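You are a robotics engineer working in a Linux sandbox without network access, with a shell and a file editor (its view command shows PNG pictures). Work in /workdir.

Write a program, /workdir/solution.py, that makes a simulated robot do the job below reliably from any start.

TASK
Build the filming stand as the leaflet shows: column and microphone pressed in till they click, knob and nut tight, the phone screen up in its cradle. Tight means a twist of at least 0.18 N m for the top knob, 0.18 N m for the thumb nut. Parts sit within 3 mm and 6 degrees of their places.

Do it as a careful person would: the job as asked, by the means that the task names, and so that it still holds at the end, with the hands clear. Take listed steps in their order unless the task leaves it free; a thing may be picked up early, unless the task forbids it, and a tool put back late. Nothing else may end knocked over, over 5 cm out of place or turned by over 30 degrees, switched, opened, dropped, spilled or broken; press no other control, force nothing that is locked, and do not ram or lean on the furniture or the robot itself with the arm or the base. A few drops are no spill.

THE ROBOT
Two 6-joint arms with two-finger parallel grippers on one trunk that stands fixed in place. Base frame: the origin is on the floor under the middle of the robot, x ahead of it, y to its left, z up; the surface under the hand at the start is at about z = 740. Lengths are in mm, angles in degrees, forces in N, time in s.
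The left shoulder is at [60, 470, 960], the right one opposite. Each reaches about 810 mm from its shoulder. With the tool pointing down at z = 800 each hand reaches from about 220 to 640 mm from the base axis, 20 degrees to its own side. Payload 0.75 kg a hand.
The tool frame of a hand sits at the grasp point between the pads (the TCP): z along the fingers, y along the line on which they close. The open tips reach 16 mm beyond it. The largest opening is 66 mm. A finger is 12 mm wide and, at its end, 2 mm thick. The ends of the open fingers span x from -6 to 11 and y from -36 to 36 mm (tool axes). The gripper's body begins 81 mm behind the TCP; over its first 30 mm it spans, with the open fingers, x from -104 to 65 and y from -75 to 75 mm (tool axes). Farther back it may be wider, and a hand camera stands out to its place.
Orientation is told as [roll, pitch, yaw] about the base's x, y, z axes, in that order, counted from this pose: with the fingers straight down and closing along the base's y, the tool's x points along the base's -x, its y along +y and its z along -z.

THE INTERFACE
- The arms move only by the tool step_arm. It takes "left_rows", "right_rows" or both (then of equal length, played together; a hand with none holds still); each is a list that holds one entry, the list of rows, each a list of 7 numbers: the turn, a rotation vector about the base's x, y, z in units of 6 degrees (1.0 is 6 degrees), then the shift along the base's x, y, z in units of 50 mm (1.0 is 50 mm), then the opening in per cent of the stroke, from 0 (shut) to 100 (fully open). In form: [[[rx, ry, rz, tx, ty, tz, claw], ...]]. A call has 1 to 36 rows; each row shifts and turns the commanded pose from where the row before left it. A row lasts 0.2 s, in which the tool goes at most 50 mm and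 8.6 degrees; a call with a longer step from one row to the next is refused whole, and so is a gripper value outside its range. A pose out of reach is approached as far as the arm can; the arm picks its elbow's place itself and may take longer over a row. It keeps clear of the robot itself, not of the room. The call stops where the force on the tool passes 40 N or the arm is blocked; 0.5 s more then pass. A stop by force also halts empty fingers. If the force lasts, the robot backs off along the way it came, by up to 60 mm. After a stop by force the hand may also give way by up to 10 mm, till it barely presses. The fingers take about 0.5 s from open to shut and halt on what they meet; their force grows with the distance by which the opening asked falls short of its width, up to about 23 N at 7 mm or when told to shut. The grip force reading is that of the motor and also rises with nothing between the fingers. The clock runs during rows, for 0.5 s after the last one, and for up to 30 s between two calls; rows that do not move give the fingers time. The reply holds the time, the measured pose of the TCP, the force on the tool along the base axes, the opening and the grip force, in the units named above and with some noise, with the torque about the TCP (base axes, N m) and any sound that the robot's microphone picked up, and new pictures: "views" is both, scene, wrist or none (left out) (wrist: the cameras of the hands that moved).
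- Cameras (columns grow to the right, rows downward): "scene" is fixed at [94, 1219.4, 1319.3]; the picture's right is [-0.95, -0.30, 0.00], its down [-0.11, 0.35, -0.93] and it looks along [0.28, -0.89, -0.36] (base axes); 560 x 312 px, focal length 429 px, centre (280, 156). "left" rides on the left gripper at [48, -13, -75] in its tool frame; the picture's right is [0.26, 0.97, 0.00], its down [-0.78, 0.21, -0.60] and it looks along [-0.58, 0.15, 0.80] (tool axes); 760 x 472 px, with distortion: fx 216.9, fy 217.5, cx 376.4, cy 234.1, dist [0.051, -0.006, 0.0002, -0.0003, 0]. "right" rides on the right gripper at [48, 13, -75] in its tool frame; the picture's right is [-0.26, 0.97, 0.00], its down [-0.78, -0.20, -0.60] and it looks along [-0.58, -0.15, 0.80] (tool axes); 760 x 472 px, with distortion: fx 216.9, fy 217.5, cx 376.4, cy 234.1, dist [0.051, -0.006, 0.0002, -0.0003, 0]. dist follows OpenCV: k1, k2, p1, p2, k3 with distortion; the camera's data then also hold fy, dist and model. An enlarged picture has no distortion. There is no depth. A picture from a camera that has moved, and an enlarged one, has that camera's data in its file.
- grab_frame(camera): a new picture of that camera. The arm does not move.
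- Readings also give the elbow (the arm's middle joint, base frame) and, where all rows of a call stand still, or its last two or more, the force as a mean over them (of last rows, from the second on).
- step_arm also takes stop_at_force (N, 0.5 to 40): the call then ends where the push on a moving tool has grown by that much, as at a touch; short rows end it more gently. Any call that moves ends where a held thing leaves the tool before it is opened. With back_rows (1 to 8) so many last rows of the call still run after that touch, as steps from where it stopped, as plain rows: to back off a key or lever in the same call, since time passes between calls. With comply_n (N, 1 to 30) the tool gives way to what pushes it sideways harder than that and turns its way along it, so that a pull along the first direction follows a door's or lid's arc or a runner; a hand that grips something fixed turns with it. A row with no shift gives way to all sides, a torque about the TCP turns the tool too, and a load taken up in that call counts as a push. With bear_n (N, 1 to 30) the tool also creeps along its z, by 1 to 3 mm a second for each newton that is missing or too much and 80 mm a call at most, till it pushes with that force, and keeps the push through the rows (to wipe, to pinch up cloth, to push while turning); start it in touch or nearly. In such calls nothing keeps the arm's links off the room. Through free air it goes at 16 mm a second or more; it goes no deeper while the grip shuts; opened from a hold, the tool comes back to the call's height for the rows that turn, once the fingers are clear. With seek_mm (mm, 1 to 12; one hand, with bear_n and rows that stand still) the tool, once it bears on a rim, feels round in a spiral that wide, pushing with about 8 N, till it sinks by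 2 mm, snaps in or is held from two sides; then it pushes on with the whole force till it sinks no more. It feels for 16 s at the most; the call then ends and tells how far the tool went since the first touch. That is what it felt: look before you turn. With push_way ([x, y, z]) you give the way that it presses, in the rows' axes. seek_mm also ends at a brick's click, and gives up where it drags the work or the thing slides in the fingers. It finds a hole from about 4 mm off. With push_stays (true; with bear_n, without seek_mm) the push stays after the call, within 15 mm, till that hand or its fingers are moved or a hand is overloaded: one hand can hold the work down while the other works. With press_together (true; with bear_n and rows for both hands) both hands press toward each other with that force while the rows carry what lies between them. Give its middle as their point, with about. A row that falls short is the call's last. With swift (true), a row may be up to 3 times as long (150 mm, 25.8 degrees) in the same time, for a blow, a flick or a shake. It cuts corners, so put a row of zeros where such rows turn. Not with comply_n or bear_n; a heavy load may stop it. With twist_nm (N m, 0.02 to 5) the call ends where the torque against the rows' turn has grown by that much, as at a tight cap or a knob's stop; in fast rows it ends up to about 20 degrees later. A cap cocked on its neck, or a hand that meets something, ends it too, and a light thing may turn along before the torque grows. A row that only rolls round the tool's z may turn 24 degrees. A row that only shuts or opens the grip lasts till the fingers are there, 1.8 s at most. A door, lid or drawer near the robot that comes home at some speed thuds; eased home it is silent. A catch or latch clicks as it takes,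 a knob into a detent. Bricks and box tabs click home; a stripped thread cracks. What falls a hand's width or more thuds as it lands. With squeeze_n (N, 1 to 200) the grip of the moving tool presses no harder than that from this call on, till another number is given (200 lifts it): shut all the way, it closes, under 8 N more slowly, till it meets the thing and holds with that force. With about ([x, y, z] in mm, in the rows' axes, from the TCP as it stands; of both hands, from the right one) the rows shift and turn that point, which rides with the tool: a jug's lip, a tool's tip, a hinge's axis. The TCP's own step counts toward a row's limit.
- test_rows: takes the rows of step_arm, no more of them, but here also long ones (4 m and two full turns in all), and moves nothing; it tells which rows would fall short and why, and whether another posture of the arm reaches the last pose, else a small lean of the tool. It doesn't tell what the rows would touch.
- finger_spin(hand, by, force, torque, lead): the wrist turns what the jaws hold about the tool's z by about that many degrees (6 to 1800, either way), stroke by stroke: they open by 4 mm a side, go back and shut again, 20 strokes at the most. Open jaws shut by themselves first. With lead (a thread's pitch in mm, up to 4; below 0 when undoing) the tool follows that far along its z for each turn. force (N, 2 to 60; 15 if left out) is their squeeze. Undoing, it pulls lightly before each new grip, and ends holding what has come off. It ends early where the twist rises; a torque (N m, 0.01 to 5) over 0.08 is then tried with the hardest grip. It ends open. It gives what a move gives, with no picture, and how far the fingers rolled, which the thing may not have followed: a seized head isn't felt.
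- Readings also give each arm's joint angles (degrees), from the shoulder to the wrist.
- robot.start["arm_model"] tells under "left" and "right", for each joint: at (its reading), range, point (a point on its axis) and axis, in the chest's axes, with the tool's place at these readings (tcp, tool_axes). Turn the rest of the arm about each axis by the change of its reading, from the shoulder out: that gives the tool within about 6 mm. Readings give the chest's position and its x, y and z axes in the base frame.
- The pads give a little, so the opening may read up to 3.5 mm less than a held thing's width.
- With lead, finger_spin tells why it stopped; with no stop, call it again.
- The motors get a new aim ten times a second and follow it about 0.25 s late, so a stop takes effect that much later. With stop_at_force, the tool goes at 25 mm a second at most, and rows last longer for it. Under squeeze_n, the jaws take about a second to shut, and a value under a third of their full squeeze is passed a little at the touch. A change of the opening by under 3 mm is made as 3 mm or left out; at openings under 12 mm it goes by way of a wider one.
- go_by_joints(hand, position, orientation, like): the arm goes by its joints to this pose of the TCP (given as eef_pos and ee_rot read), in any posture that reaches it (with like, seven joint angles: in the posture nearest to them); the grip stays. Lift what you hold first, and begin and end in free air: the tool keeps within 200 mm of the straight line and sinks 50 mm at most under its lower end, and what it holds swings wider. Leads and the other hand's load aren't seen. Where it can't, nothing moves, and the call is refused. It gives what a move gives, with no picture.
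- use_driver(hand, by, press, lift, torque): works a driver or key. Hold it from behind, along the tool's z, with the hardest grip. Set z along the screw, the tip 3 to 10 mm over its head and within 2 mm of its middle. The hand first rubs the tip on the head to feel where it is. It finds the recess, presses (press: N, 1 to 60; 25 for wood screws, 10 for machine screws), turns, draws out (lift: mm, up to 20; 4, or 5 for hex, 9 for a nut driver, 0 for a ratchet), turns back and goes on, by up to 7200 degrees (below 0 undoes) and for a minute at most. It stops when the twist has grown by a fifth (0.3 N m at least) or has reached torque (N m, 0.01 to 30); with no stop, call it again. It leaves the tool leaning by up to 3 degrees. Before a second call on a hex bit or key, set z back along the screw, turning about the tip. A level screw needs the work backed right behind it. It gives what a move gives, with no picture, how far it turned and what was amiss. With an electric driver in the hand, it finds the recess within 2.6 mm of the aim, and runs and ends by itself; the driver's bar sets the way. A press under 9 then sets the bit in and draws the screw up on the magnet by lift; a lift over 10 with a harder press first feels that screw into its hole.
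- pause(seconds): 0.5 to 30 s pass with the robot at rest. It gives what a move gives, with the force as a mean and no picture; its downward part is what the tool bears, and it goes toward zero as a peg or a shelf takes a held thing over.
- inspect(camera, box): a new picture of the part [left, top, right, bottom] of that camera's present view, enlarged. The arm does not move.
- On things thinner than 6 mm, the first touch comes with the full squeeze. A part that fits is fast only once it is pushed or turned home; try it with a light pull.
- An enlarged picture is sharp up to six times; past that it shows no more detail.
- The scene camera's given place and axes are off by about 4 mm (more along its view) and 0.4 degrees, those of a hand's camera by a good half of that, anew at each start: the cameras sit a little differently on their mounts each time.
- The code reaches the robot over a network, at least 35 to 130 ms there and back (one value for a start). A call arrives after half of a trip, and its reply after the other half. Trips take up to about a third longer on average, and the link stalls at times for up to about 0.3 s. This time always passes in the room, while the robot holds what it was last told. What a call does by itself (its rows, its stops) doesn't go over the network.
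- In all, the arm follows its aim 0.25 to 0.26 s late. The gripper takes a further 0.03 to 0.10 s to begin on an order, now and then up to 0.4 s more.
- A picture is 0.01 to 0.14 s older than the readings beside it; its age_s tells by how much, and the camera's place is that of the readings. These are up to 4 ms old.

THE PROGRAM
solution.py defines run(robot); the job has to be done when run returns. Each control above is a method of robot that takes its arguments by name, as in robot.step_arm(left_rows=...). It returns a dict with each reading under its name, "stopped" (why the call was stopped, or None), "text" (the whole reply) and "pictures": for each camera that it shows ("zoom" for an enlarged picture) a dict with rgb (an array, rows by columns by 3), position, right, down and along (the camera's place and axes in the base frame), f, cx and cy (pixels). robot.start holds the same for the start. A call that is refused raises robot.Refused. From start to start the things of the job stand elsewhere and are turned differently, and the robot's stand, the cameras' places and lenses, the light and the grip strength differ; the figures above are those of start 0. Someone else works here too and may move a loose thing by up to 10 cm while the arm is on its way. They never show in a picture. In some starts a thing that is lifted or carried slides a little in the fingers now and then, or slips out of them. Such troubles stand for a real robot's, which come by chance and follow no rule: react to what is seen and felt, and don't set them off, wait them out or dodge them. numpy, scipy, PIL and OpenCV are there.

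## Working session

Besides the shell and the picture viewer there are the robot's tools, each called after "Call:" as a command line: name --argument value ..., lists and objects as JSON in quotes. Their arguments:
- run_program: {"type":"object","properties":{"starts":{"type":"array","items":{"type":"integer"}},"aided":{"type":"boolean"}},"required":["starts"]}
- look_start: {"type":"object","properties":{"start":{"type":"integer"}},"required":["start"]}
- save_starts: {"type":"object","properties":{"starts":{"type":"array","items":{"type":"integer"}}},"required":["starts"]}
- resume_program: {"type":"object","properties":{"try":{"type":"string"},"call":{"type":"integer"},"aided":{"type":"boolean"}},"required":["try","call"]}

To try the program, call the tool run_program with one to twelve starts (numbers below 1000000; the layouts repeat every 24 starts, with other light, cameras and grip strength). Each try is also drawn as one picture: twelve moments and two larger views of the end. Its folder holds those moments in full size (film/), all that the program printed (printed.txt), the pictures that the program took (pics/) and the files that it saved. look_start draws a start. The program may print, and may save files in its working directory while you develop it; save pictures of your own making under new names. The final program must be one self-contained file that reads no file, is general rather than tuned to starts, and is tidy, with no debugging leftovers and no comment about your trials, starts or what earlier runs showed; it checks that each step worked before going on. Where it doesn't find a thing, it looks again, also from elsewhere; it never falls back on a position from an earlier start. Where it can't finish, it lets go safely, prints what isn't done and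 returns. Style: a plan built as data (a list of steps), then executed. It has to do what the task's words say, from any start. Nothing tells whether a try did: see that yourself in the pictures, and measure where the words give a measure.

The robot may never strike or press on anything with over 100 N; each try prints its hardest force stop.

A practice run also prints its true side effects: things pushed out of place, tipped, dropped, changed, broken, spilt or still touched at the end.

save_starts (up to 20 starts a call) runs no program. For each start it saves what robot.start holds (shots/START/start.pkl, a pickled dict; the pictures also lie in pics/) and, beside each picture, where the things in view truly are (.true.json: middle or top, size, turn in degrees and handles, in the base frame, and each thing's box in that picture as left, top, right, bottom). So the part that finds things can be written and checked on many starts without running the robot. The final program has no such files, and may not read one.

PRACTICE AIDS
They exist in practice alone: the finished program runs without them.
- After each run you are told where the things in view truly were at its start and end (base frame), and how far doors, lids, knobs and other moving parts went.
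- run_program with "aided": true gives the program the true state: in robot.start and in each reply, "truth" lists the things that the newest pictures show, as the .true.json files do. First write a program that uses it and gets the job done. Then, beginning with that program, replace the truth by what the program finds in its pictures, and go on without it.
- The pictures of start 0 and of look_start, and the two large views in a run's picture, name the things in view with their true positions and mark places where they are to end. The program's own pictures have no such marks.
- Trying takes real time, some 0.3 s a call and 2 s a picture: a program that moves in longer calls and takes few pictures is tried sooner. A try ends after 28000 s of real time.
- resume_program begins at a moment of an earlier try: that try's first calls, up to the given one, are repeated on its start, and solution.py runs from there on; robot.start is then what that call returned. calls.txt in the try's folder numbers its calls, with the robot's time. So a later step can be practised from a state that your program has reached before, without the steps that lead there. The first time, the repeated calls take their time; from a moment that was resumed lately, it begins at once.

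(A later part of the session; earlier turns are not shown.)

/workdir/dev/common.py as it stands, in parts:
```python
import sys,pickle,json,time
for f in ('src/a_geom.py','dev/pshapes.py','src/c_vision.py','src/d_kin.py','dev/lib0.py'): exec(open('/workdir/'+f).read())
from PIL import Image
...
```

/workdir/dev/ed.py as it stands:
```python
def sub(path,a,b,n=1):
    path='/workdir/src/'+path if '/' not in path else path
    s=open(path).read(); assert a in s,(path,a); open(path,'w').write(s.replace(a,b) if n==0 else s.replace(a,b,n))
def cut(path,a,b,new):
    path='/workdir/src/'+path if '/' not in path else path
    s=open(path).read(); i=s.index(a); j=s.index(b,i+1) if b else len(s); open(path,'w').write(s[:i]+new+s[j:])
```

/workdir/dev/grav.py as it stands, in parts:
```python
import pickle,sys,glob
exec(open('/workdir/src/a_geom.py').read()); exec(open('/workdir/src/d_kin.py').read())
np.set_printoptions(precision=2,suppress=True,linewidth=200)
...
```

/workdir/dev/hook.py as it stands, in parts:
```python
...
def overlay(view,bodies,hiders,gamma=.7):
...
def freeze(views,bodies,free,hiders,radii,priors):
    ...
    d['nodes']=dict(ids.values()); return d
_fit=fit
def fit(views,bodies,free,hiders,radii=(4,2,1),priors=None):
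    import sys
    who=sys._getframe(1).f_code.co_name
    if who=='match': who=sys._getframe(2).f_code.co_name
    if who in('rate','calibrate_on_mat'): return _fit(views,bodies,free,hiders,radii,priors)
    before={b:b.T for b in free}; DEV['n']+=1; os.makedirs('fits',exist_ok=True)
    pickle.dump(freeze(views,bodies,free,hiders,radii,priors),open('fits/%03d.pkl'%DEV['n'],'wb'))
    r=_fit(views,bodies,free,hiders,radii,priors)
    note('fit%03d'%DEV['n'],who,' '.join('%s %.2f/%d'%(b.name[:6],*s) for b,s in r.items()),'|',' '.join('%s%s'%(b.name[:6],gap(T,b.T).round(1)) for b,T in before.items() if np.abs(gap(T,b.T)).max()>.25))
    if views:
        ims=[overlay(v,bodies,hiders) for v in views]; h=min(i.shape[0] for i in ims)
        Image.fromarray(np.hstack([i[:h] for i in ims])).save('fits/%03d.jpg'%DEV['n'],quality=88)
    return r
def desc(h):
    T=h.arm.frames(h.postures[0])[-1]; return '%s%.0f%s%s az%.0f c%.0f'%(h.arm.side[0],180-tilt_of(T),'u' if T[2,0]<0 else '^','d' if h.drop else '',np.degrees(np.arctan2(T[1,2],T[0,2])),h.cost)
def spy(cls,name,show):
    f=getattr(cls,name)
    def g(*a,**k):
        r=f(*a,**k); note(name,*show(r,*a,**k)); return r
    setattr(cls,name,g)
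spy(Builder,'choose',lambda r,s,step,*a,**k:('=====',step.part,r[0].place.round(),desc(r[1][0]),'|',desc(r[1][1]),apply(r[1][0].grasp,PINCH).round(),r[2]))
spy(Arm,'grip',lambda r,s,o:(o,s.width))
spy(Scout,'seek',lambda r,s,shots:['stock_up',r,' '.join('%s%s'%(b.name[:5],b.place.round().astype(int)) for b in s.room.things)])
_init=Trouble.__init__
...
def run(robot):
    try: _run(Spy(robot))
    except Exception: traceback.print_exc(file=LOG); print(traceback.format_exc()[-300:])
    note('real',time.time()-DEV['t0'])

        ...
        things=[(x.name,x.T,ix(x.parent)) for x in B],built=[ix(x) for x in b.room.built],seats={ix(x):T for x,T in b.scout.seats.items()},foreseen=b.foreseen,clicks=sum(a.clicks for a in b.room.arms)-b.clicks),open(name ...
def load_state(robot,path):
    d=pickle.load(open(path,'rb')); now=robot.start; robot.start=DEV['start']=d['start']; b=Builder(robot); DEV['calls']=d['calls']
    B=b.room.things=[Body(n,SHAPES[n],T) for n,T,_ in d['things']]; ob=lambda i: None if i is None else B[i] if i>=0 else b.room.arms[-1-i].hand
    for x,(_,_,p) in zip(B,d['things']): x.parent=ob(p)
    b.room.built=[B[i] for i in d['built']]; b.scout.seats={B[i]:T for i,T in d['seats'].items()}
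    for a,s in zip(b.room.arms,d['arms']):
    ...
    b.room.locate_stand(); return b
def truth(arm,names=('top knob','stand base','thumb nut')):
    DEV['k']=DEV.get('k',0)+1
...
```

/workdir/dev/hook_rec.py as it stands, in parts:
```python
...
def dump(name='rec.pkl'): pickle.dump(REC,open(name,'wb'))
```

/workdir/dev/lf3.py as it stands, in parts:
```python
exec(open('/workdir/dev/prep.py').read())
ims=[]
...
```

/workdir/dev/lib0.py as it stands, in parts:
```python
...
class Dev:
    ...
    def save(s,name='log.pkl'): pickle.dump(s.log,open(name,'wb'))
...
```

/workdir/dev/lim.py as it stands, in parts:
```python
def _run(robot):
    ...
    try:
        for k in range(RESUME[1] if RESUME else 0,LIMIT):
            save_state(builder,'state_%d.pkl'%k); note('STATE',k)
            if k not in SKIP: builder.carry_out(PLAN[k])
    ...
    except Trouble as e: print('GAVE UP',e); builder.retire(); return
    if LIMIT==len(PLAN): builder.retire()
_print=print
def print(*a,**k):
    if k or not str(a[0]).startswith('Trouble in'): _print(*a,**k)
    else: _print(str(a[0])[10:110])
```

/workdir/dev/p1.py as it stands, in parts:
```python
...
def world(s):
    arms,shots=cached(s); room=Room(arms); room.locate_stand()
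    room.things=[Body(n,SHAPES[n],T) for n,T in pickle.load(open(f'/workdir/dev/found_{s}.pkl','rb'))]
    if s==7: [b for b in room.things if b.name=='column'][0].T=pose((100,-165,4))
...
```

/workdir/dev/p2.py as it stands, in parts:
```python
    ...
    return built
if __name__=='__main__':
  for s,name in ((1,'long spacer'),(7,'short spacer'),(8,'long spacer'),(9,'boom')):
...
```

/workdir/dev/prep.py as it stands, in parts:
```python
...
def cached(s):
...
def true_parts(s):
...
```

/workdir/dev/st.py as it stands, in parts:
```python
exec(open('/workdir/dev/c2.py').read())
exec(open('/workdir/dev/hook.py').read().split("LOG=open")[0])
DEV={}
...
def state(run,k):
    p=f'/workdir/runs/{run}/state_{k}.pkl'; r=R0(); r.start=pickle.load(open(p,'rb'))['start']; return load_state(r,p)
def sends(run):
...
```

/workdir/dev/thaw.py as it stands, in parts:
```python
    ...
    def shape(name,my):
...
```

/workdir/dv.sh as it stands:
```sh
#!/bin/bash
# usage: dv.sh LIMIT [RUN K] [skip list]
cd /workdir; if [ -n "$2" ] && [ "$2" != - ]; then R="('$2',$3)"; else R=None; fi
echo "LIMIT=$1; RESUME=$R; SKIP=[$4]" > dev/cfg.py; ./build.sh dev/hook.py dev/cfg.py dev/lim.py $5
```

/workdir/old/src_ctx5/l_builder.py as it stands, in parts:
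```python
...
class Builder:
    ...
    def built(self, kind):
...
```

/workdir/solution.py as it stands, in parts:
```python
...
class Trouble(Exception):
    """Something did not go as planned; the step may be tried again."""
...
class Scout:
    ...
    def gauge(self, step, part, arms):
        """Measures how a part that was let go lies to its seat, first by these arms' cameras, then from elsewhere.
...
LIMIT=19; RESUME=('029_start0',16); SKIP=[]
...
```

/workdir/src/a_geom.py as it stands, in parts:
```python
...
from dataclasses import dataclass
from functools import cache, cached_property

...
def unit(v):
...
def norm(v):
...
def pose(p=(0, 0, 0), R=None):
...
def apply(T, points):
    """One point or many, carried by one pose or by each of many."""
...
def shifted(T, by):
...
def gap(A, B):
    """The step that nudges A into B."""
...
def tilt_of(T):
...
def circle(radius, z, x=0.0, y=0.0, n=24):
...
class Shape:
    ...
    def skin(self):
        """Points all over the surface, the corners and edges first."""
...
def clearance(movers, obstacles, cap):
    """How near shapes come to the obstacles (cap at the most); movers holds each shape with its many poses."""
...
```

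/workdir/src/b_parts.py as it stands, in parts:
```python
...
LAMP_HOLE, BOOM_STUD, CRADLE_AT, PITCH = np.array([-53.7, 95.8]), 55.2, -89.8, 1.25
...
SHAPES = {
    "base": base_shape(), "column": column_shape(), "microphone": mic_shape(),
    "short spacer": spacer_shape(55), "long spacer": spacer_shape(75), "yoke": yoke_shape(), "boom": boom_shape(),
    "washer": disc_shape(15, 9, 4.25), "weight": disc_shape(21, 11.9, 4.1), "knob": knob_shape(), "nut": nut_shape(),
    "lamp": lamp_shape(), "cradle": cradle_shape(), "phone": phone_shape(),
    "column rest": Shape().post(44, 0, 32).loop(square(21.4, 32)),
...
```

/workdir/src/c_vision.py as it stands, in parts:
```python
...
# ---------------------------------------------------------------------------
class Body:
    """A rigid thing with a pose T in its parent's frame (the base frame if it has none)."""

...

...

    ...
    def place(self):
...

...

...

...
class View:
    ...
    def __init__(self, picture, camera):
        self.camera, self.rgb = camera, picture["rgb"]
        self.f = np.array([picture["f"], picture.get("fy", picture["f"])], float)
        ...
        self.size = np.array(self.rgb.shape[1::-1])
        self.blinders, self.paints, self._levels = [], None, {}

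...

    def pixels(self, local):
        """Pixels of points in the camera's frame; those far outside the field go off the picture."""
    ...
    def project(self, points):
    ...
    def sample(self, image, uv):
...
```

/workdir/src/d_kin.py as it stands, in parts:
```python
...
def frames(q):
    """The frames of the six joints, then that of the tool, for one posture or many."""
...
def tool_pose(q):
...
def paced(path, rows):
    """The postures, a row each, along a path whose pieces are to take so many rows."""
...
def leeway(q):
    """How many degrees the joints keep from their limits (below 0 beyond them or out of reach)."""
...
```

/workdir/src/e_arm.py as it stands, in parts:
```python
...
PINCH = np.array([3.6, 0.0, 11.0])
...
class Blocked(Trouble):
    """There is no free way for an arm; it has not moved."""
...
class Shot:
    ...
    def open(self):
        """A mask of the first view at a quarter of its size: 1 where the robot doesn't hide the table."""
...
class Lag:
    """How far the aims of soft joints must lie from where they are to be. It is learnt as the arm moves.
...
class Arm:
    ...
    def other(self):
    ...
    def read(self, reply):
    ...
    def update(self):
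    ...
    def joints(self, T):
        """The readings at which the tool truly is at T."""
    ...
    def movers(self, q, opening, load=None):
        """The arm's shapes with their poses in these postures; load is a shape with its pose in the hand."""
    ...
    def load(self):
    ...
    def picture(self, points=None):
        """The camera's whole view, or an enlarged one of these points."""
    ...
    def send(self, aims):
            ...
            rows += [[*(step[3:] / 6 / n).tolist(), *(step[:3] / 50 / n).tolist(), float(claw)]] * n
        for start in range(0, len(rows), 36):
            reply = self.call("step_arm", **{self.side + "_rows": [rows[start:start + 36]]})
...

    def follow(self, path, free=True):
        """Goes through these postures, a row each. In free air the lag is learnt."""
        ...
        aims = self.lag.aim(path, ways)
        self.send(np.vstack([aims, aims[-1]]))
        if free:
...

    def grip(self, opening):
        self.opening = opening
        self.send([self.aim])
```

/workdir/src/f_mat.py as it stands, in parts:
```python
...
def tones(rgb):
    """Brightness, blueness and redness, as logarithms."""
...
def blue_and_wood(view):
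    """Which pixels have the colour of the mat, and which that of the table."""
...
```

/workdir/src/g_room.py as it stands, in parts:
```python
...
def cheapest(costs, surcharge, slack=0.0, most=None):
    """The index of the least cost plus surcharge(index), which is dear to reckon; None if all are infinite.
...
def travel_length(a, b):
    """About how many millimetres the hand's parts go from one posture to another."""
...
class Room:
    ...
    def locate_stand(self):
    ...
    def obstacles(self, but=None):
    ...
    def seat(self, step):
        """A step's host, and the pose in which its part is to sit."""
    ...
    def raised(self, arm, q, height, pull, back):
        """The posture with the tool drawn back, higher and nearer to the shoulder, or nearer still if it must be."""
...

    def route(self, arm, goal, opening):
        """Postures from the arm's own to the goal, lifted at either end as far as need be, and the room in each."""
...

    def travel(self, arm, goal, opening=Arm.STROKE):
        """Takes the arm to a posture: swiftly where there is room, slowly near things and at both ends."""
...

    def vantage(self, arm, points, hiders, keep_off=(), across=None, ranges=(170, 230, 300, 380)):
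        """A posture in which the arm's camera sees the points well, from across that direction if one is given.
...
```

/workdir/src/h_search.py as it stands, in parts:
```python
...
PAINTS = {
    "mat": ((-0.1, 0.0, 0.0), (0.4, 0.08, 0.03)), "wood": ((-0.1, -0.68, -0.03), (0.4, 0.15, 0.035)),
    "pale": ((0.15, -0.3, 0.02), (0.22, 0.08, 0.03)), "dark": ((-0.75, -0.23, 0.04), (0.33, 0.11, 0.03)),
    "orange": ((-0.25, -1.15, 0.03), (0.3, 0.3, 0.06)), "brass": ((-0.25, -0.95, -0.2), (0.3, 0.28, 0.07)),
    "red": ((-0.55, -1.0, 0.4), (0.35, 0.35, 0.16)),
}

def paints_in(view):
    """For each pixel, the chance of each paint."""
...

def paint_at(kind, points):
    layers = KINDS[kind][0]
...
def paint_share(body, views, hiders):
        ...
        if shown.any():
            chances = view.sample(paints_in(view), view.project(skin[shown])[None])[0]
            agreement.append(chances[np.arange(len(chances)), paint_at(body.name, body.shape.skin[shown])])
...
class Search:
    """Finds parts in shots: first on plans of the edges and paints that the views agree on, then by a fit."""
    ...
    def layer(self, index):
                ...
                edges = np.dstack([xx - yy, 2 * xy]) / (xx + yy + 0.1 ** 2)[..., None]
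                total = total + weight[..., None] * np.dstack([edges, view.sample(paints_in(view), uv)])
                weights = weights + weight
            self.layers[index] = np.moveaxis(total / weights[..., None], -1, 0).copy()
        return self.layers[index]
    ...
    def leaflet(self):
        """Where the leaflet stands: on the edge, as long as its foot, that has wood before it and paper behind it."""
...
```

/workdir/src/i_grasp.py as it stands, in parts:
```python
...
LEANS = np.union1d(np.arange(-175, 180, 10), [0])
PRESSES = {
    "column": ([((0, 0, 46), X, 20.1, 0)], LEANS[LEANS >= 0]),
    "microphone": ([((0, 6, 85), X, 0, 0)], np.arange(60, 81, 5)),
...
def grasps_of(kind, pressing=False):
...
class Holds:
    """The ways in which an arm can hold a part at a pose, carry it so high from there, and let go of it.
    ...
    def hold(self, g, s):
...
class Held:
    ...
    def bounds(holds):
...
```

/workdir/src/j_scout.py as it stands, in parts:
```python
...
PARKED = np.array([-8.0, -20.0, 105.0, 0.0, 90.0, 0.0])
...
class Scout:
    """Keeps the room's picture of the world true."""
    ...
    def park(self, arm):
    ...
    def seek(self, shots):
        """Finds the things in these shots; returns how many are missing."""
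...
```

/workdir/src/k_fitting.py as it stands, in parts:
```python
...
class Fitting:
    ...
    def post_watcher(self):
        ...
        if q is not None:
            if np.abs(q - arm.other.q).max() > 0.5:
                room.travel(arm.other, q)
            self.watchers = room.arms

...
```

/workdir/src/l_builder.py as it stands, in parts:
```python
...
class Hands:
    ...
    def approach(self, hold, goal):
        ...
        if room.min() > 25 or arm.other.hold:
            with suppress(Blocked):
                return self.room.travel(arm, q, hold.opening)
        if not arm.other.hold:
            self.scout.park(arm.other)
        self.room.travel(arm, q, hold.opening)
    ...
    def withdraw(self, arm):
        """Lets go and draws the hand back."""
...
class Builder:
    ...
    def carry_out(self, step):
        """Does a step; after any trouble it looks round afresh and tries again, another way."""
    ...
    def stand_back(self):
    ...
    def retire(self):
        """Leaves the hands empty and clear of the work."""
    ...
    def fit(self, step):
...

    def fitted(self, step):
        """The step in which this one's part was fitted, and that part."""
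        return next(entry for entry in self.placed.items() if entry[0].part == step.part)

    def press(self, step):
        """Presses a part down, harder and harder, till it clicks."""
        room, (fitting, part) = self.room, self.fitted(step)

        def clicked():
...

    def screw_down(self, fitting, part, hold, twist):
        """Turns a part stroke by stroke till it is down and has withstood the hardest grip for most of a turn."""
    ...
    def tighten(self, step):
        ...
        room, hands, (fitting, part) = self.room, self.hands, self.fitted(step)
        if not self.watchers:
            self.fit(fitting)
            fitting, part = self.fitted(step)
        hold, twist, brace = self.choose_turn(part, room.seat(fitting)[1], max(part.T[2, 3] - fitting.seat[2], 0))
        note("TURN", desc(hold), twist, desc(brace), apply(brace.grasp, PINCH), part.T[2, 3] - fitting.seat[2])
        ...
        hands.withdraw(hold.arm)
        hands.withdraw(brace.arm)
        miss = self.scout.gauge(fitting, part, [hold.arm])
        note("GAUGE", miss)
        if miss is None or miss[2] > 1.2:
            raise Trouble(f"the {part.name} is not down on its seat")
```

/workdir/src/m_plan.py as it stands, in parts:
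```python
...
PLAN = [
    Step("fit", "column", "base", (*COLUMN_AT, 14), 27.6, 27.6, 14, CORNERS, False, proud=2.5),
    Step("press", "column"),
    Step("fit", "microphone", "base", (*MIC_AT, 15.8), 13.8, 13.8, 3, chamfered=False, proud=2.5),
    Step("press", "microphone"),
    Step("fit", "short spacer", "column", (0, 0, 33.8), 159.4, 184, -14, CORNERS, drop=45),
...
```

```bash
cd /workdir && python3 - <<'E'
exec(open('dev/ed.py').read())
cut('l_builder.py','    def fitted(','    def press(','''    def fitted(self, step):
        """The step before this one and the part that was fitted in it, which is checked afresh after a trouble."""
        fitting = PLAN[PLAN.index(step) - 1]
        if not self.watchers:
            self.fit(fitting)
        return fitting, self.placed[fitting]

''')
sub('l_builder.py','''        if not self.watchers:
            self.fit(fitting)
            fitting, part = self.fitted(step)
        hold, twist''','''        hold, twist''')
E
cat > dev/mock.py <<'E'
# mock.py LAYOUT|RUN[:K] ... : runs the plan on a perfect kinematic robot with perfect sight
exec(open('/workdir/dev/prep.py').read())
H=open('/workdir/dev/hook.py').read(); exec(H[H.index('def load_state'):H.index('def truth(')]); exec(H[H.index('def desc'):H.index('def spy(')])
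import traceback
DEV={}; M=dict(t=0,calls=0,turned=0,worst=[]); V=os.environ.get('V','')
def note(*a):
    if a[0] in('TURN','ASIDE') or V: print('   ',*['%.1f'%x if isinstance(x,float) else x for x in a])
Lag.aim=lambda s,q,ways=0: q+0
Lag.learn=lambda *a: None
def send(s,aims):
    aims=np.array(aims); room=M['b'].room; who=sys._getframe(2).f_code.co_name
    M['t']+=.2*len(aims)+.65; M['calls']+=1
    if who=='travel':
        r=clearance(s.movers(aims,s.width,s.load),room.obstacles()+s.other.bodies,10).min()
        if r<3: print('    close travel',s.side,round(r,1))
    s.q=aims[-1].copy(); s.aim=s.q.copy()
    if s.opening>0: s.width=min(s.opening,66)
    elif s.hold and not s.held: s.width=max(s.hold.width-.8,0)
    s.update()
Arm.send=send; Arm.sync=lambda s: None
def bear(s,start,force): s.clicks+=force>10 and s.hold.part.name!='base'; M['t']+=1.7; return 0
Arm.bear_down=bear
_stroke=Arm.stroke
def stroke(s,axis,start,angle,opening):
    shut=s.opening==0; M['turned']=M['turned']+angle if shut else 0; _stroke(s,axis,start,angle,opening)
    M['h']=M.get('h',0)-shut*angle/360*PITCH
    return .1+.25*(shut and M['h']<0)
Arm.stroke=stroke
def pic(s,points=None): M['calls']+=1; M['t']+=.15
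Arm.picture=pic
Scout.match=lambda s,*a: True
def study(s,arms,host,mouth,span,radii=None):
    M['calls']+=2
    if host.name in('knob','nut'): M['h']=host.T[2,3]-[x for x in PLAN if x.part==host.name][0].seat[2]
    return {b:.9 for b in s.room.things}
Scout.study=study
Scout.take_stock=lambda s: print('    STOCK')
_choose=Builder.choose
def choose(s,step):
    t=time.time(); r=_choose(s,step); h=r[1]; c=h[0].cost+h[1].cost
    if c>60 or not r[2] or V or time.time()-t>5 or step.part in os.environ.get('SHOW',''): print('   ',step.part,r[0].place.round(),desc(h[0]),'|',desc(h[1]),apply(h[0].grasp,PINCH).round(),'' if r[2] else 'via %s'%h[1].part.place.round(),'%.0fs'%(time.time()-t))
    return r
Builder.choose=choose
class R0:
    Refused=Exception
def builder_for(a):
    if a.isdigit():
        s=int(a); arms,shots=cached(s); b=Builder(arms[0].robot); room=b.room; room.arms[:]=arms; room.locate_stand()
        room.things=[Body(n,SHAPES[n],T) for n,T in pickle.load(open(f'/workdir/dev/found_{s}.pkl','rb')) if n!='leaflet']
        if s==7: [x for x in room.things if x.name=='column'][0].T=pose((100,-165,4))
        room.built=[room.things[0]]; room.things.append(Body('leaflet',SHAPES['leaflet'],Search(shots,[]).leaflet()))
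        for x in arms: x.q=PARKED.copy(); x.aim=x.q.copy(); x.width=x.opening=66; x.update()
        return b,0
    run,k=(a+':0').split(':')[:2]; p=f'/workdir/runs/{run}/state_{k}.pkl'; r=R0(); r.start=pickle.load(open(p,'rb'))['start']; b=load_state(r,p)
    for x in b.room.arms: x.q=PARKED.copy(); x.aim=x.q.copy(); x.width=x.opening=66; x.update()
    return b,int(k)
def play(a):
    b,k=builder_for(a); M.update(b=b,t=0,calls=0); t0=time.time(); print('==',a)
    try:
        for step in PLAN[k:int(os.environ.get('TO',99))]: b.carry_out(step)
        b.retire()
    except Trouble as e: print('    GAVE UP',e)
    except Exception: traceback.print_exc()
    print('    sim %.0f s, %d calls, cpu %.0f s'%(M['t'],M['calls'],time.time()-t0)); return b
if __name__=='__main__':
    for a in sys.argv[1:]: play(a)
E
export OMP_NUM_THREADS=1 OPENBLAS_NUM_THREADS=1; (SHOW=cradle,phone timeout 550 python3 dev/mock.py 0 1 4 5 > /tmp/m1.txt 2>&1 &  SHOW=cradle,phone timeout 550 python3 dev/mock.py 7 8 9 13 > /tmp/m2.txt 2>&1; wait); cat /tmp/m1.txt /tmp/m2.txt | tr -s ' ' | cut -c1-200
```

```text
== 0
 yoke [ 81. 323. -0.] l0u az-3 c0 | l0u az-175 c0 [0. 0. 9.] via [ 92. 567. -6.] 2s
 boom [-12. 270. -0.] l5^ az82 c1 | l5^ az-105 c0 [0. 0. 9.] via [ -5. 261. -0.] 2s
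 TURN l50u az-85 c23 75 r30^ az10 c11 [-22. -20. 22.] 6.9
Trouble in 'tighten knob': there is no free way for the right arm
 STOCK
 TURN l50u az-85 c23 75 r60u az10 c0 [-58. -20. 22.] 6.9
 lamp [ 117. -363. 1.] r66u az62 c0 | r65u az40 c1 [ 0. 0. 38.] via [-120. 120. 0.] 1s
 TURN r60u az10 c90 50 l45^ az-10 c0 [-22. 20. 22.] 10.2
 cradle [-134. 338. -0.] l25^ az-89 c17 | l25^ az-90 c16 [0. 0. 8.] 1s
 phone [ -90. -200. 11.] r34u az89 c0 | r35u az90 c9 [-0. 0. 8.] 0s
 sim 1798 s, 932 calls, cpu 27 s
== 1
 ASIDE long spacer 4.0 inf [120. 0. 0.]
 yoke [112. 262. 1.] l45u az-89 c11 | l45u az-75 c17 [ 0. 20. 9.] via [-45. 8. 11.] 2s
 boom [-12. 270. 0.] l6u az119 c3 | l5u az30 c7 [0. 0. 9.] via [-43. 210. -0.] 2s
 TURN r15u az-25 c16 105 l45u az-30 c6 [-22. 55. 22.] 6.9
 TURN r30u az-25 c46 75 l45u az-30 c6 [-22. 55. 22.] 10.2
 cradle [-108. 338. 0.] l55u az-132 c32 | l55u az-90 c18 [0. 0. 8.] 0s
 phone [ -90. -200. 12.] r5^ az86 c0 | r5^ az89 c13 [0. 0. 6.] 0s
 sim 1397 s, 804 calls, cpu 27 s
== 4
 ASIDE weight 9.5 86.5 [ 0. -480. -6.]
 boom [-12. 270. 0.] l25u az-90 c4 | l25u az-135 c9 [0. 0. 9.] via [-76. 174. -0.] 2s
 TURN r45u az-5 c23 105 l45^ az-10 c0 [-22. 20. 22.] 6.9
 TURN r45u az5 c57 75 l45^ az-10 c0 [-22. 20. 22.] 10.2
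 cradle [-134. 330. 0.] l25^ az103 c14 | l25^ az-90 c13 [ -0. -14. 8.] 0s
 phone [ -90. -200. 12.] r5^ az85 c0 | r5^ az89 c33 [0. 0. 6.] 0s
 sim 1455 s, 782 calls, cpu 35 s
== 5
 column [ 98. -311. 18.] r36^ az66 c106 | r38^ az80 c0 [ 0. 0. 95.] via [ -64. -107. 27.] 1s
 yoke [ 35. 348. 0.] l5^ az88 c3 | l5^ az120 c0 [ -0. -20. 9.] via [ 5. 546. -6.] 4s
 TURN l50u az-95 c26 105 r45^ az10 c4 [-22. -20. 22.] 6.9
 lamp [ 19. -320. 0.] r25u az85 c0 | r25u az80 c0 [-0. 0. 38.] via [ -30. -120. 0.] 1s
Trouble in 'fit lamp': there is no free way for the left arm
 STOCK
Trouble in 'fit lamp': there is no free way for the left arm
 STOCK
Trouble in 'fit lamp': there is no free way for the left arm
 STOCK
Trouble in 'fit lamp': there is no free way for the left arm
 STOCK
Trouble in 'fit lamp': there is no free way for the left arm
 STOCK
Trouble in 'fit lamp': there is no free way for the left arm
 GAVE UP 'fit lamp' failed again and again
 sim 845 s, 459 calls, cpu 17 s
== 7
 ASIDE short spacer 9.7 inf [-30. 120. 0.]
 long spacer [-86. 284. 0.] l20u az93 c4 | l20u az-150 c4 [ 0. 0. 38.] via [-120. 200. 0.] 3s
 boom [ 2. 344. -0.] l25^ az-77 c13 | l25^ az-135 c6 [0. 0. 9.] via [-76. 174. -0.] 2s
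 TURN r45u az-15 c23 105 l60u az-30 c0 [-58. 20. 22.] 6.9
 TURN r45u az-0 c41 50 l60u az-30 c0 [-58. 20. 22.] 10.2
 cradle [-130. 382. -0.] l45u az-78 c22 | l45u az-90 c30 [ 0. 14. 8.] 0s
 phone [ -90. -200. 12.] r34^ az90 c0 | r35^ az90 c9 [-0. 0. 8.] 0s
 sim 1601 s, 889 calls, cpu 25 s
== 8
 ASIDE long spacer 6.1 inf [120. 480. -6.]
 boom [-12. 270. 0.] l5^ az85 c0 | l5^ az-105 c0 [0. 0. 9.] via [ 25. 261. -0.] 2s
 TURN l50u az-75 c24 75 r45^ az10 c0 [-22. -20. 22.] 6.9
 lamp [ 80. -296. 1.] r40^ az87 c0 | r40^ az40 c1 [ 0. 0. 38.] via [-120. 120. 0.] 1s
 TURN l55u az-70 c69 50 r45^ az10 c0 [-22. -20. 22.] 10.2
 cradle [-100. 315. 0.] l25^ az90 c15 | l25^ az-90 c13 [0. 0. 8.] 0s
 phone [ -90. -200. 11.] r35u az90 c0 | r35u az90 c9 [-0. 0. 8.] 0s
 sim 1739 s, 929 calls, cpu 26 s
== 9
 TURN r40u az-5 c23 105 l30^ az10 c5 [-22. -20. 22.] 6.9
Trouble in 'tighten knob': there is no free way for the left arm
 STOCK
 TURN r40u az-5 c23 105 l45^ az-30 c2 [-22. -55. 22.] 6.9
Trouble in 'tighten knob': there is no free way for the left arm
 STOCK
 TURN r40u az-5 c23 105 l45^ az-90 c13 [-58. -55. 22.] 6.9
Trouble in 'tighten knob': there is no free way for the left arm
 STOCK
 TURN r40u az-5 c23 105 l45^ az50 c6 [-58. 55. 22.] 6.9
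 lamp [ 132. -396. 1.] r62u az85 c0 | r65u az-0 c79 [ 0. 0. 38.] 0s
 TURN l40u az-85 c52 75 r45^ az10 c5 [-22. 20. 22.] 10.2
Trouble in 'tighten nut': there is no free way for the right arm
 STOCK
 TURN r45u az5 c57 75 l30^ az10 c5 [-22. -20. 22.] 10.2
Trouble in 'tighten nut': there is no free way for the left arm
 STOCK
 TURN r45u az5 c57 75 l45^ az-30 c2 [-22. -55. 22.] 10.2
Trouble in 'tighten nut': there is no free way for the left arm
 STOCK
 TURN r45u az5 c57 75 l45^ az50 c6 [-58. 55. 22.] 10.2
 cradle [-100. 315. 0.] l15^ az90 c9 | l15^ az-90 c8 [0. 0. 8.] 0s
 phone [ -90. -200. 12.] r35^ az89 c0 | r35^ az90 c9 [-0. 0. 8.] 0s
 sim 1520 s, 786 calls, cpu 79 s
== 13
 column [ -49. -453. 9.] r30u az-49 c8 | r32u az20 c36 [ 0. 0. 112.] via [29. 62. 27.] 1s
Trouble in 'press column': no hand can press the column
 STOCK
Trouble in 'press column': no hand can press the column
 STOCK
Trouble in 'press column': no hand can press the column
 STOCK
Trouble in 'press column': no hand can press the column
 STOCK
Trouble in 'press column': no hand can press the column
 STOCK
Trouble in 'press column': no hand can press the column
 GAVE UP 'press column' failed again and again
 sim 123 s, 66 calls, cpu 4 s
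```

```bash
cd /workdir && python3 - <<'E'
exec(open('dev/ed.py').read())
cut('g_room.py','    def route(','    def travel(','''    def way_out(self, arm, q, room_in):
        """Postures from q on, in which the tool edges away from the stand and from all else that is near."""
        steps, path, best = 20 * unit(np.array(list(np.ndindex(3, 3, 3))) - 1), [q], -np.inf
        for _ in range(10):
            tools = shifted(arm.frames(path[-1])[-1], steps)
            options = arm.joints(tools)
            room = np.where(leeway(options) > min(leeway(q), 0) - 1, room_in(np.nan_to_num(options), 45), -np.inf)
            merits = room + 0.3 * np.linalg.norm(tools[:, :2, 3], axis=1)
            if merits.max() <= best or best > -np.inf and room[len(steps) // 2] == 45:
                break
            best = merits.max()
            path.append(options[merits.argmax()])
        return path

    def route(self, arm, goal, opening):
        """Postures from the arm's own to the goal, lifted at either end as far as need be, and the room in each."""
        obstacles, known = self.obstacles() + arm.other.bodies, {}

        def room_in(q, cap=30):
            return clearance(arm.movers(q, opening, arm.load), obstacles, cap)

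        def leg(a, b):
            key = (a.tobytes(), b.tobytes())
            if key not in known:
                path = np.linspace(a, b, int(travel_length(a, b) / 22) + 2)
                known[key] = path, room_in(path)
            return known[key]

        def danger(route):
            total = 0
            for a, b in zip(route, route[1:]):
                room = leg(a, b)[1][1:]
                if room.min() < least:
                    return np.inf
                total += 0.25 * ((30 - room) ** 2).sum()
            return total

        least = min(8, *room_in([arm.q, goal])) - 1.5
        for tight in (False, True):
            first, last = (self.way_out(arm, q, room_in) if tight else [q] for q in (arm.q, goal))
            ends = [[self.raised(arm, end[-1], *lift) for lift in self.LIFTS] for end in (first, last)]
            routes = [np.array([*first, a, b, *last[::-1]]) for a in ends[0] for b in ends[1]]
            choice = cheapest([travel_length(r[1:], r[:-1]).sum() for r in routes], lambda i: danger(routes[i]))
            if choice is not None:
                return map(np.concatenate, zip(*map(leg, routes[choice], routes[choice][1:])))
        raise Blocked(f"there is no free way for the {arm.side} arm")

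''')
E
cat > /tmp/t1.py <<'E'
import sys; sys.argv=sys.argv[:1]
exec(open('/workdir/dev/mock.py').read().split("if __name__=='__main__'")[0])
os.environ['TO']='1'; V='1'
b=play('13'); room=b.room; part=room.built[1]
for arm in room.arms:
    G=grasps_of('column',True); h=Holds(room,arm,part,part.world,0,grasps=G)
    for g,s in np.argwhere(np.isfinite(h.bounds)):
        T=h.tools[g,s]; palm,*f,fa=arm.movers(h.q[0,g,s],20)
        print(arm.side,round(180-tilt_of(T)),round(np.degrees(np.arctan2(T[1,2],T[0,2]))),h.bounds[g,s].round(),{o.name:round(c) for o in h.obstacles if (c:=clearance([palm,fa,*f],[o],12)[0])<12})
E
export OMP_NUM_THREADS=1 OPENBLAS_NUM_THREADS=1; python3 /tmp/t1.py | tail -20;  (timeout 550 python3 dev/mock.py 0 5 > /tmp/m1.txt 2>&1 & timeout 550 python3 dev/mock.py 9 > /tmp/m2.txt 2>&1; wait); cat /tmp/m1.txt /tmp/m2.txt | tr -s ' ' | cut -c1-200
```

```text
== 13
    column [ -49. -453.    9.] r30u az-49 c8 | r32u az20 c36 [  0.   0. 112.] via [29. 62. 27.] 1s
    column [29. 62. 27.] l22^ az20 c14 | l70u az-0 c17 [  0.  -0. 112.]  0s
      try [ 0. -0.  0.] [0. 0. 0. 0. 0. 0.] [-1. -1. -1. -1.  1.  1.] [ -54.   56.   57.   89.   48. -113.]
    dipped [ 1.77 -1.77 24.6  -4.95 -4.95 -0.  ] 27.6
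    drawn [-2.12  2.12 24.6  -4.95 -4.95 -0.  ]
    enter 0 [-0.71  0.71  0.  ] sank 7.0 [ 0.   0.  20.6  0.  -0.  -0. ]
    slide 6.0 14.6 [ 0.   0.  14.6  0.   0.   0. ]
    slide 12.0 2.6 [-0.  -0.   2.6 -0.   0.   0. ]
    GAUGE column [0.  0.  2.5 0.  0.  0. ]
    sim 78 s, 47 calls, cpu 3 s
== 0
 yoke [ 81. 323. -0.] l0u az-3 c0 | l0u az-175 c0 [0. 0. 9.] via [ 92. 567. -6.] 2s
 boom [-12. 270. -0.] l5^ az82 c1 | l5^ az-105 c0 [0. 0. 9.] via [ -5. 261. -0.] 2s
 TURN l50u az-85 c23 75 r30^ az10 c11 [-22. -20. 22.] 6.9
 lamp [ 117. -363. 1.] r66u az62 c0 | r65u az40 c1 [ 0. 0. 38.] via [-120. 120. 0.] 1s
 TURN r60u az10 c90 50 l45^ az-10 c0 [-22. 20. 22.] 10.2
 sim 1789 s, 928 calls, cpu 24 s
== 5
 column [ 98. -311. 18.] r36^ az66 c106 | r38^ az80 c0 [ 0. 0. 95.] via [ -64. -107. 27.] 1s
 yoke [ 35. 348. 0.] l5^ az88 c3 | l5^ az120 c0 [ -0. -20. 9.] via [ 5. 546. -6.] 4s
 TURN l50u az-95 c26 105 r45^ az10 c4 [-22. -20. 22.] 6.9
 lamp [ 19. -320. 0.] r25u az85 c0 | r25u az80 c0 [-0. 0. 38.] via [ -30. -120. 0.] 2s
 weight [ 10. -155. 0.] r26^ az70 c4 | r25^ az-0 c6 [0. 0. 9.] via [-73. -55. 12.] 8s
 weight [ 10. -230. 0.] r25^ az0 c5 | r25^ az-0 c6 [ 0. -0. 9.] via [-73. -55. 12.] 11s
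 nut [-141. -389. 0.] r33u az78 c2 | r35u az-0 c2 [ 0. -0. 10.] via [-73. -55. 12.] 4s
 TURN l55u az-75 c73 75 r45^ az10 c4 [-22. -20. 22.] 10.2
 sim 1698 s, 859 calls, cpu 49 s
== 9
 TURN r40u az-5 c23 105 l30^ az10 c5 [-22. -20. 22.] 6.9
 lamp [ 132. -396. 1.] r62u az85 c0 | r65u az-0 c79 [ 0. 0. 38.] 0s
 TURN l40u az-85 c52 75 r45^ az10 c5 [-22. 20. 22.] 10.2
Trouble in 'fit cradle': there is no free way for the right arm
 STOCK
Trouble in 'fit cradle': there is no free way for the right arm
 STOCK
 cradle [-87. 428. 325.] l4u az-4 c0 | l15^ az-90 c88 [0. 0. 8.] 0s
 sim 1452 s, 766 calls, cpu 30 s
```

```bash
cd /workdir && python3 - <<'E'
exec(open('dev/ed.py').read())
cut('g_room.py','    def way_out(','    def vantage(','''    def room_for(self, arm, q, opening, cap=30):
        return clearance(arm.movers(q, opening, arm.load), self.obstacles() + arm.other.bodies, cap)

    def way_out(self, arm, q, opening):
        """Postures from q on, in which the tool edges away from the mat's middle and from all that is near."""
        steps, path, best = 20 * unit(np.array(list(np.ndindex(3, 3, 3))) - 1), [q], -np.inf
        while len(path) < 10 and self.room_for(arm, path[-1], opening, 45)[0] < 45:
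            tools = shifted(arm.frames(path[-1])[-1], steps)
            options = arm.joints(tools)
            merits = self.room_for(arm, np.nan_to_num(options), opening, 45) + 0.3 * np.hypot(*tools[:, :2, 3].T)
            merits[leeway(options) < min(leeway(q), 0) - 1] = -np.inf
            if merits.max() <= best:
                break
            best = merits.max()
            path.append(options[merits.argmax()])
        return path

    def route(self, arm, goal, opening):
        """A way from the arm's posture to the goal, lifted at either end as far as need be; the fingers change to
        the opening on its middle leg. Returns its postures, and the opening and the room in each."""
        ends = ((arm.q, arm.width), (goal, opening))
        least = min(8, *(self.room_for(arm, *end)[0] for end in ends)) - 1.5

        @cache
        def leg(a, b, *openings):
            path = np.linspace(a, b, int(travel_length(np.array(a), b) / 22) + 2)
            room = np.min([self.room_for(arm, path, each) for each in set(openings)], 0)
            return path, np.full(len(path), openings[-1]), room

        def legs(out, into):
            stations = [tuple(q) for q in out + into]
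            openings = [arm.width] * len(out) + [opening] * len(into)
            return map(leg, stations, stations[1:], openings, openings[1:])

        def danger(i):
            total = 0
            for _, _, room in legs(*routes[i]):
                if room.min() < least:
                    return np.inf
                total += 0.25 * ((30 - room[1:]) ** 2).sum()
            return total

        for tight in (False, True):
            first, last = (self.way_out(arm, *end) if tight else [end[0]] for end in ends)
            lifted = [[self.raised(arm, way[-1], *lift) for lift in self.LIFTS] for way in (first, last)]
            routes = [([*first, a], [b, *last[::-1]]) for a in lifted[0] for b in lifted[1]]
            choice = cheapest([travel_length(np.diff(a + b, axis=0), 0).sum() for a, b in routes], danger)
            if choice is not None:
                return map(np.concatenate, zip(*legs(*routes[choice])))
        raise Blocked(f"there is no free way for the {arm.side} arm")

    def travel(self, arm, goal, opening=Arm.STROKE):
        """Takes the arm to a posture: swiftly where there is room, slowly near things and at both ends."""
        if leeway(goal) < -4:
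            raise Blocked(f"the {arm.side} arm can't reach that far")
        arm.trim = np.eye(4)
        path, openings, room = self.route(arm, goal, arm.width if arm.held else opening)
        lengths = travel_length(path[1:], path[:-1])
        gone = np.concatenate([[0], np.cumsum(lengths)])
        pace = np.minimum(np.interp(room, (8, 30), (16, 55)), 16 + 0.4 * np.minimum(gone, gone[-1] - gone))
        rows = paced(np.column_stack([path, openings]), lengths / np.minimum(pace[1:], pace[:-1]))
        arm.follow(rows[:, :6], openings=None if arm.held else rows[:, 6])

''')
cut('e_arm.py','    def send(','        for start in range(0, len(rows), 36)','''    def send(self, aims, openings=None):
        """Plays these joint aims, a row each, with these openings or with the one that the fingers have."""
        poses = tool_pose(np.vstack([self.aim, aims]))
        rows, openings = [], [self.opening] * len(aims) if openings is None else openings
        for step, self.opening in zip(gap(poses[:-1], poses[1:]), openings):
            n = int(max(norm(step[:3]) / 48, norm(step[3:]) / 8.3)) + 1
            claw = float(np.clip(100 * self.opening / self.STROKE, 0, 100))
            rows += [[*(step[3:] / 6 / n).tolist(), *(step[:3] / 50 / n).tolist(), claw]] * n
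''')
sub('e_arm.py','def follow(self, path, free=True):','def follow(self, path, free=True, openings=None):')
sub('e_arm.py','self.send(np.vstack([aims, aims[-1]]))','self.send(np.vstack([aims, aims[-1]]), None if openings is None else [*openings, openings[-1]])')
cut('e_arm.py','    def grip(',None,'''    def grip(self, opening):
        self.send([self.aim], [opening])
''')
sub('i_grasp.py','''    "column": ([((0, 0, 46), X, 20.1, 0)], LEANS[LEANS >= 0]),''','''    "column": ([((0, 0, 46), X, 20.1, 0)] + [((0, 0, 204), axis, 7.7, 40) for axis in circle(1, 0, n=24)[:6]],
               LEANS[LEANS >= 0]),''')
sub('k_fitting.py','''            if np.abs(q - arm.other.q).max() > 0.5:
                room.travel(arm.other, q)
            self.watchers = room.arms''','''            with suppress(Blocked):
                if np.abs(q - arm.other.q).max() > 0.5:
                    room.travel(arm.other, q)
                self.watchers = room.arms''')
sub('l_builder.py','''        hands.withdraw(brace.arm)
        miss =''','''        hands.withdraw(brace.arm)
        self.scout.park(brace.arm)
        miss =''')
s=open('dev/mock.py').read()
s=s.replace("def send(s,aims):\n","def send(s,aims,openings=None):\n    if openings is not None: s.opening=openings[-1]\n").replace("r=clearance(s.movers(aims,s.width,s.load),room.obstacles()+s.other.bodies,10).min()","r=min(room.room_for(s,q,s.width if openings is None else openings[i])[0] for i,q in enumerate(aims))")
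open('dev/mock.py','w').write(s)
E
export OMP_NUM_THREADS=1 OPENBLAS_NUM_THREADS=1;  (timeout 550 python3 dev/mock.py 13 0 1 4 > /tmp/m1.txt 2>&1 & timeout 550 python3 dev/mock.py 9 5 7 8 > /tmp/m2.txt 2>&1; wait); cat /tmp/m1.txt /tmp/m2.txt | tr -s ' ' | cut -c1-200 | grep -v "boom\|TURN.* 105 "
```

```text
== 13
 column [ -49. -453. 9.] r30u az-49 c8 | r32u az20 c36 [ 0. 0. 112.] via [29. 62. 27.] 1s
 yoke [ 74. 253. -0.] l25^ az-89 c33 | l25^ az75 c10 [0. 0. 9.] via [ 88. 553. -6.] 1s
 TURN l55u az-70 c24 50 r45^ az10 c0 [-22. -20. 22.] 6.9
 lamp [ 137. -222. 1.] r47^ az44 c2 | r45^ az70 c11 [ 0. 0. 38.] via [-120. 120. 0.] 1s
 weight [ 14. -168. 0.] r26^ az60 c5 | r25^ az-0 c6 [0. 0. 9.] via [-73. -55. 12.] 7s
 weight [ 10. -230. 0.] r26^ az53 c5 | r25^ az-0 c6 [0. 0. 9.] via [-73. -55. 12.] 6s
 nut [-126. -298. -0.] r32^ az135 c2 | r30^ az20 c1 [-0. 0. 10.] via [-73. -55. 12.] 2s
 TURN l65u az-52 c116 32 r45^ az10 c0 [-22. -20. 22.] 10.2
 sim 2223 s, 1197 calls, cpu 42 s
== 0
 yoke [ 81. 323. -0.] l0u az-3 c0 | l0u az-175 c0 [0. 0. 9.] via [ 92. 567. -6.] 2s
 TURN l50u az-85 c23 75 r30^ az10 c11 [-22. -20. 22.] 6.9
 lamp [ 117. -363. 1.] r66u az62 c0 | r65u az40 c1 [ 0. 0. 38.] via [-120. 120. 0.] 1s
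 TURN r60u az10 c90 50 l45^ az-10 c0 [-22. 20. 22.] 10.2
 sim 1796 s, 930 calls, cpu 28 s
== 1
 ASIDE long spacer 4.0 inf [120. 0. 0.]
 yoke [112. 262. 1.] l45u az-89 c11 | l45u az-75 c17 [ 0. 20. 9.] via [-45. 8. 11.] 2s
 TURN r30u az-25 c46 75 l45u az-30 c6 [-22. 55. 22.] 10.2
 sim 1402 s, 805 calls, cpu 31 s
== 4
 ASIDE weight 9.5 86.5 [ 0. -480. -6.]
 TURN r45u az5 c57 75 l45^ az-10 c0 [-22. 20. 22.] 10.2
 sim 1469 s, 784 calls, cpu 41 s
== 9
 lamp [ 132. -396. 1.] r62u az85 c0 | r65u az-0 c79 [ 0. 0. 38.] 0s
 TURN l40u az-85 c52 75 r45^ az10 c5 [-22. 20. 22.] 10.2
Trouble in 'tighten nut': there is no free way for the right arm
 STOCK
 TURN r45u az5 c57 75 l30^ az30 c16 [-58. 20. 22.] 0.0
 sim 1550 s, 807 calls, cpu 47 s
== 5
 column [ 98. -311. 18.] r36^ az66 c106 | r38^ az80 c0 [ 0. 0. 95.] via [ -64. -107. 27.] 1s
 yoke [ 35. 348. 0.] l5^ az88 c3 | l5^ az120 c0 [ -0. -20. 9.] via [ 5. 546. -6.] 4s
 lamp [ 19. -320. 0.] r25u az85 c0 | r25u az80 c0 [-0. 0. 38.] via [ -30. -120. 0.] 2s
 weight [ 10. -155. 0.] r26^ az70 c4 | r25^ az-0 c6 [0. 0. 9.] via [-73. -55. 12.] 9s
 weight [ 10. -230. 0.] r25^ az0 c5 | r25^ az-0 c6 [ 0. -0. 9.] via [-73. -55. 12.] 11s
 nut [-141. -389. 0.] r33u az78 c2 | r35u az-0 c2 [ 0. -0. 10.] via [-73. -55. 12.] 5s
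 TURN l55u az-75 c73 75 r45^ az10 c4 [-22. -20. 22.] 10.2
 sim 1705 s, 860 calls, cpu 55 s
== 7
 ASIDE short spacer 9.7 inf [-30. 120. 0.]
 long spacer [-86. 284. 0.] l20u az93 c4 | l20u az-150 c4 [ 0. 0. 38.] via [-120. 200. 0.] 2s
 TURN r45u az-0 c41 50 l60u az-30 c0 [-58. 20. 22.] 10.2
 sim 1611 s, 891 calls, cpu 28 s
== 8
 ASIDE long spacer 6.1 inf [120. 480. -6.]
 TURN l50u az-75 c24 75 r45^ az10 c0 [-22. -20. 22.] 6.9
 lamp [ 80. -296. 1.] r40^ az87 c0 | r40^ az40 c1 [ 0. 0. 38.] via [-120. 120. 0.] 1s
 TURN l55u az-70 c69 50 r45^ az10 c0 [-22. -20. 22.] 10.2
 sim 1740 s, 930 calls, cpu 30 s
```

```bash
cd /workdir && python3 - <<'E'
exec(open('dev/ed.py').read())
cut('l_builder.py','        self.scout.park(brace.arm)\n        miss =',None,'''        miss = self.scout.gauge(fitting, part, [hold.arm])
        note("GAUGE", miss)
        if miss is None or miss[2] > 1.2:
            raise Trouble(f"the {part.name} is not down on its seat")
        self.stand_back()
''')
cut('dev/hook.py','_fit=fit\n','def desc(h)','''_fit=fit
def record(who,frozen,views,bodies,hiders,before,r):
    DEV['n']+=1; os.makedirs('fits',exist_ok=True); pickle.dump(frozen,open('fits/%03d.pkl'%DEV['n'],'wb'))
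    note('fit%03d'%DEV['n'],who,' '.join('%s %.2f/%d'%(b.name[:6],*s) for b,s in r.items() if s[1] or len(r)<2),'|',' '.join('%s%s'%(b.name[:6],gap(T,b.T).round(1)) for b,T in before.items() if np.abs(gap(T,b.T)).max()>.6))
    if views:
        ims=[overlay(v,bodies,hiders) for v in views]; h=min(i.shape[0] for i in ims)
        Image.fromarray(np.hstack([i[:h] for i in ims])).save('fits/%03d.jpg'%DEV['n'],quality=85)
def fit(views,bodies,free,hiders,radii=(4,2,1),priors=None):
    import sys
    who=sys._getframe(1).f_code.co_name; DEV['tries']=DEV.get('tries',0)+1
    if who in('rate','calibrate_on_mat','match'): return _fit(views,bodies,free,hiders,radii,priors)
    before={b:b.T for b in free}; frozen=freeze(views,bodies,free,hiders,radii,priors)
    r=_fit(views,bodies,free,hiders,radii,priors); record(who,frozen,views,bodies,hiders,before,r)
    return r
_match=Scout.match
def match(s,views,part,doubt,starts):
    import sys
    before={part:part.T}; frozen=freeze(views,[part],{part:doubt},s.room.things,(5,3,1.5,1),None); DEV['tries']=0
    found=_match(s,views,part,doubt,starts)
    record('%s x%d %s'%(sys._getframe(1).f_code.co_name,DEV['tries'],'' if found else 'LOST'),frozen,views,[part],s.room.things,before,_fit(views,[part],{},s.room.things,(1,)))
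    return found
Scout.match=match
''')
sub('dev/hook.py',"note('real',time.time()-DEV['t0'])","note('real',time.time()-DEV['t0'],'cpu',time.process_time())")
sub('dev/hook.py',"spy(Arm,'grip',lambda r,s,o:(o,s.width))","spy(Arm,'grip',lambda r,s,o:(o,s.width))\nspy(Scout,'survey',lambda r,s:[a.errors.round(1) for a in s.room.arms])")
sub('dev/lim.py',"note('STATE',k)","note('STATE',k,'real',int(time.time()-DEV['t0']))")
sub('dev/lim.py',"    if LIMIT==len(PLAN): builder.retire()","    if LIMIT==len(PLAN): builder.retire(); print('DONE')")
sub('dev/lim.py',"else: _print(str(a[0])[10:110])","else: _print(str(a[0])[10:80])")
E
./dv.sh 19 && export OMP_NUM_THREADS=1 && python3 dev/mock.py 9 | tail -3; grep -n "truth(" src/*.py; python3 -m pyflakes solution.py 2>&1 | head; nproc; free -g
```

```text
2621 solution.py
    lamp [ 132. -396.    1.] r62u az85 c0 | r65u az-0 c79 [ 0.  0. 38.]  0s
    TURN l40u az-85 c52 75 r45^ az10 c5 [-22.  20.  22.] 10.2
    sim 1446 s, 761 calls, cpu 32 s
python3.13: No module named pyflakes
1
               total        used        free      shared  buff/cache   available
Mem:               3           0           3           0           0           3
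Swap:              0           0           0
```

```bash
cd /workdir && cat > /tmp/t2.py <<'E'
exec(open('/workdir/dev/prep.py').read())
import resource
def note(*a): pass
rss=lambda: resource.getrusage(0).ru_maxrss//1024
print('import',rss())
for s in map(int,sys.argv[1:]):
    arms,shots=cached(s); room=Room(arms); room.locate_stand(); print('shots',rss())
    t=time.time(); sc=Scout(None,room); m=sc.seek(shots); print(s,'missing',m,'%.0f s'%(time.time()-t),rss())
    tp=true_parts(s)
    for b in room.things:
        c=[(norm(apply(b.world,CENTRE[n])-p),n) for n,p,_,_ in tp if n==b.name]
        if c and min(c)[0]>3: print('  ',b.name,round(min(c)[0],1))
E
OMP_NUM_THREADS=1 python3 /tmp/t2.py 0 7; cat /sys/fs/cgroup/memory.max /sys/fs/cgroup/cpu.max 2>/dev/null; free -m; env -u OMP_NUM_THREADS nproc; ls -d runs/* | cut -d/ -f2 | cut -d_ -f1 | uniq -c | tr '\n' ' '; df -h /workdir | tail -1; du -sh runs
```

```text
import 97
shots 122
0 missing 0 21 s 502
shots 502
7 missing 0 21 s 508
               total        used        free      shared  buff/cache   available
Mem:            3984         299        3491          13         419        3685
Swap:              0           0           0
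2
      1 002       1 003       1 004       1 005       1 007       1 008       1 009       1 010       1 011       1 012       1 013       2 014       1 015       7 016       1 017       1 018       3 019       1 020       3 021       1 022       1 023       1 024       1 025       4 026       2 027       1 028       1 029       1 030 /dev/vda        252G  3.1G   79G   4% /
1.7G	runs
```

```bash
cd /workdir && python3 - <<'E'
exec(open('dev/ed.py').read())
sub('a_geom.py','from functools import cache, cached_property','from functools import cache, cached_property, lru_cache')
cut('c_vision.py','        self.blinders, self.paints, self._levels','    def pixels','''        self.blinders, self.paints = [], None

    @lru_cache(maxsize=12)
    def level(self, blur):
        return cv2.GaussianBlur(cv2.LUT(self.rgb, LOGARITHMS), (0, 0), 0.7 * blur)

''')
sub('c_vision.py','class Body:','LOGARITHMS = np.log(np.arange(256, dtype=np.float32) + 25)\n\n\nclass Body:')
sub('c_vision.py','self.camera, self.rgb = camera, picture["rgb"]','self.camera, self.rgb = camera, np.ascontiguousarray(picture["rgb"], np.uint8)')
cut('h_search.py','def paints_in(view):','def paint_at','''def paints_in(view, uv):
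    """The chance of each paint at these pixels."""
    if view.paints is None:
        tone, blue = tones(cv2.GaussianBlur(view.rgb, (0, 0), 0.8)), blue_and_wood(view)[0]
        tone -= np.median(tone[blue], 0) if blue.sum() > 2000 else np.float32((5.2, 0.32, -0.02))
        odds = np.stack([(1 + (((tone - np.float32(mean)) / np.float32(spread)) ** 2).sum(-1) / 8) ** -5.5
                         for mean, spread in PAINTS.values()], -1)
        view.paints = np.uint8(255 * odds / (odds.sum(-1, keepdims=True) + 0.003) + 0.5)
    return view.sample(view.paints, uv) / np.float32(255)


''')
sub('h_search.py','view.sample(paints_in(view), view.project(skin[shown])[None])[0]','paints_in(view, view.project(skin[shown])[None])[0]')
sub('h_search.py','view.sample(paints_in(view), uv)','paints_in(view, uv)')
sub('h_search.py','np.moveaxis(total / weights[..., None], -1, 0).copy()','np.moveaxis(total / weights[..., None], -1, 0).astype(np.float32, order="C")')
E
OMP_NUM_THREADS=1 python3 /tmp/t2.py 0 7 13 5
```

```text
import 97
shots 123
0 missing 0 21 s 340
shots 340
7 missing 0 22 s 402
shots 402
13 missing 0 23 s 421
shots 421
5 missing 0 22 s 435
```

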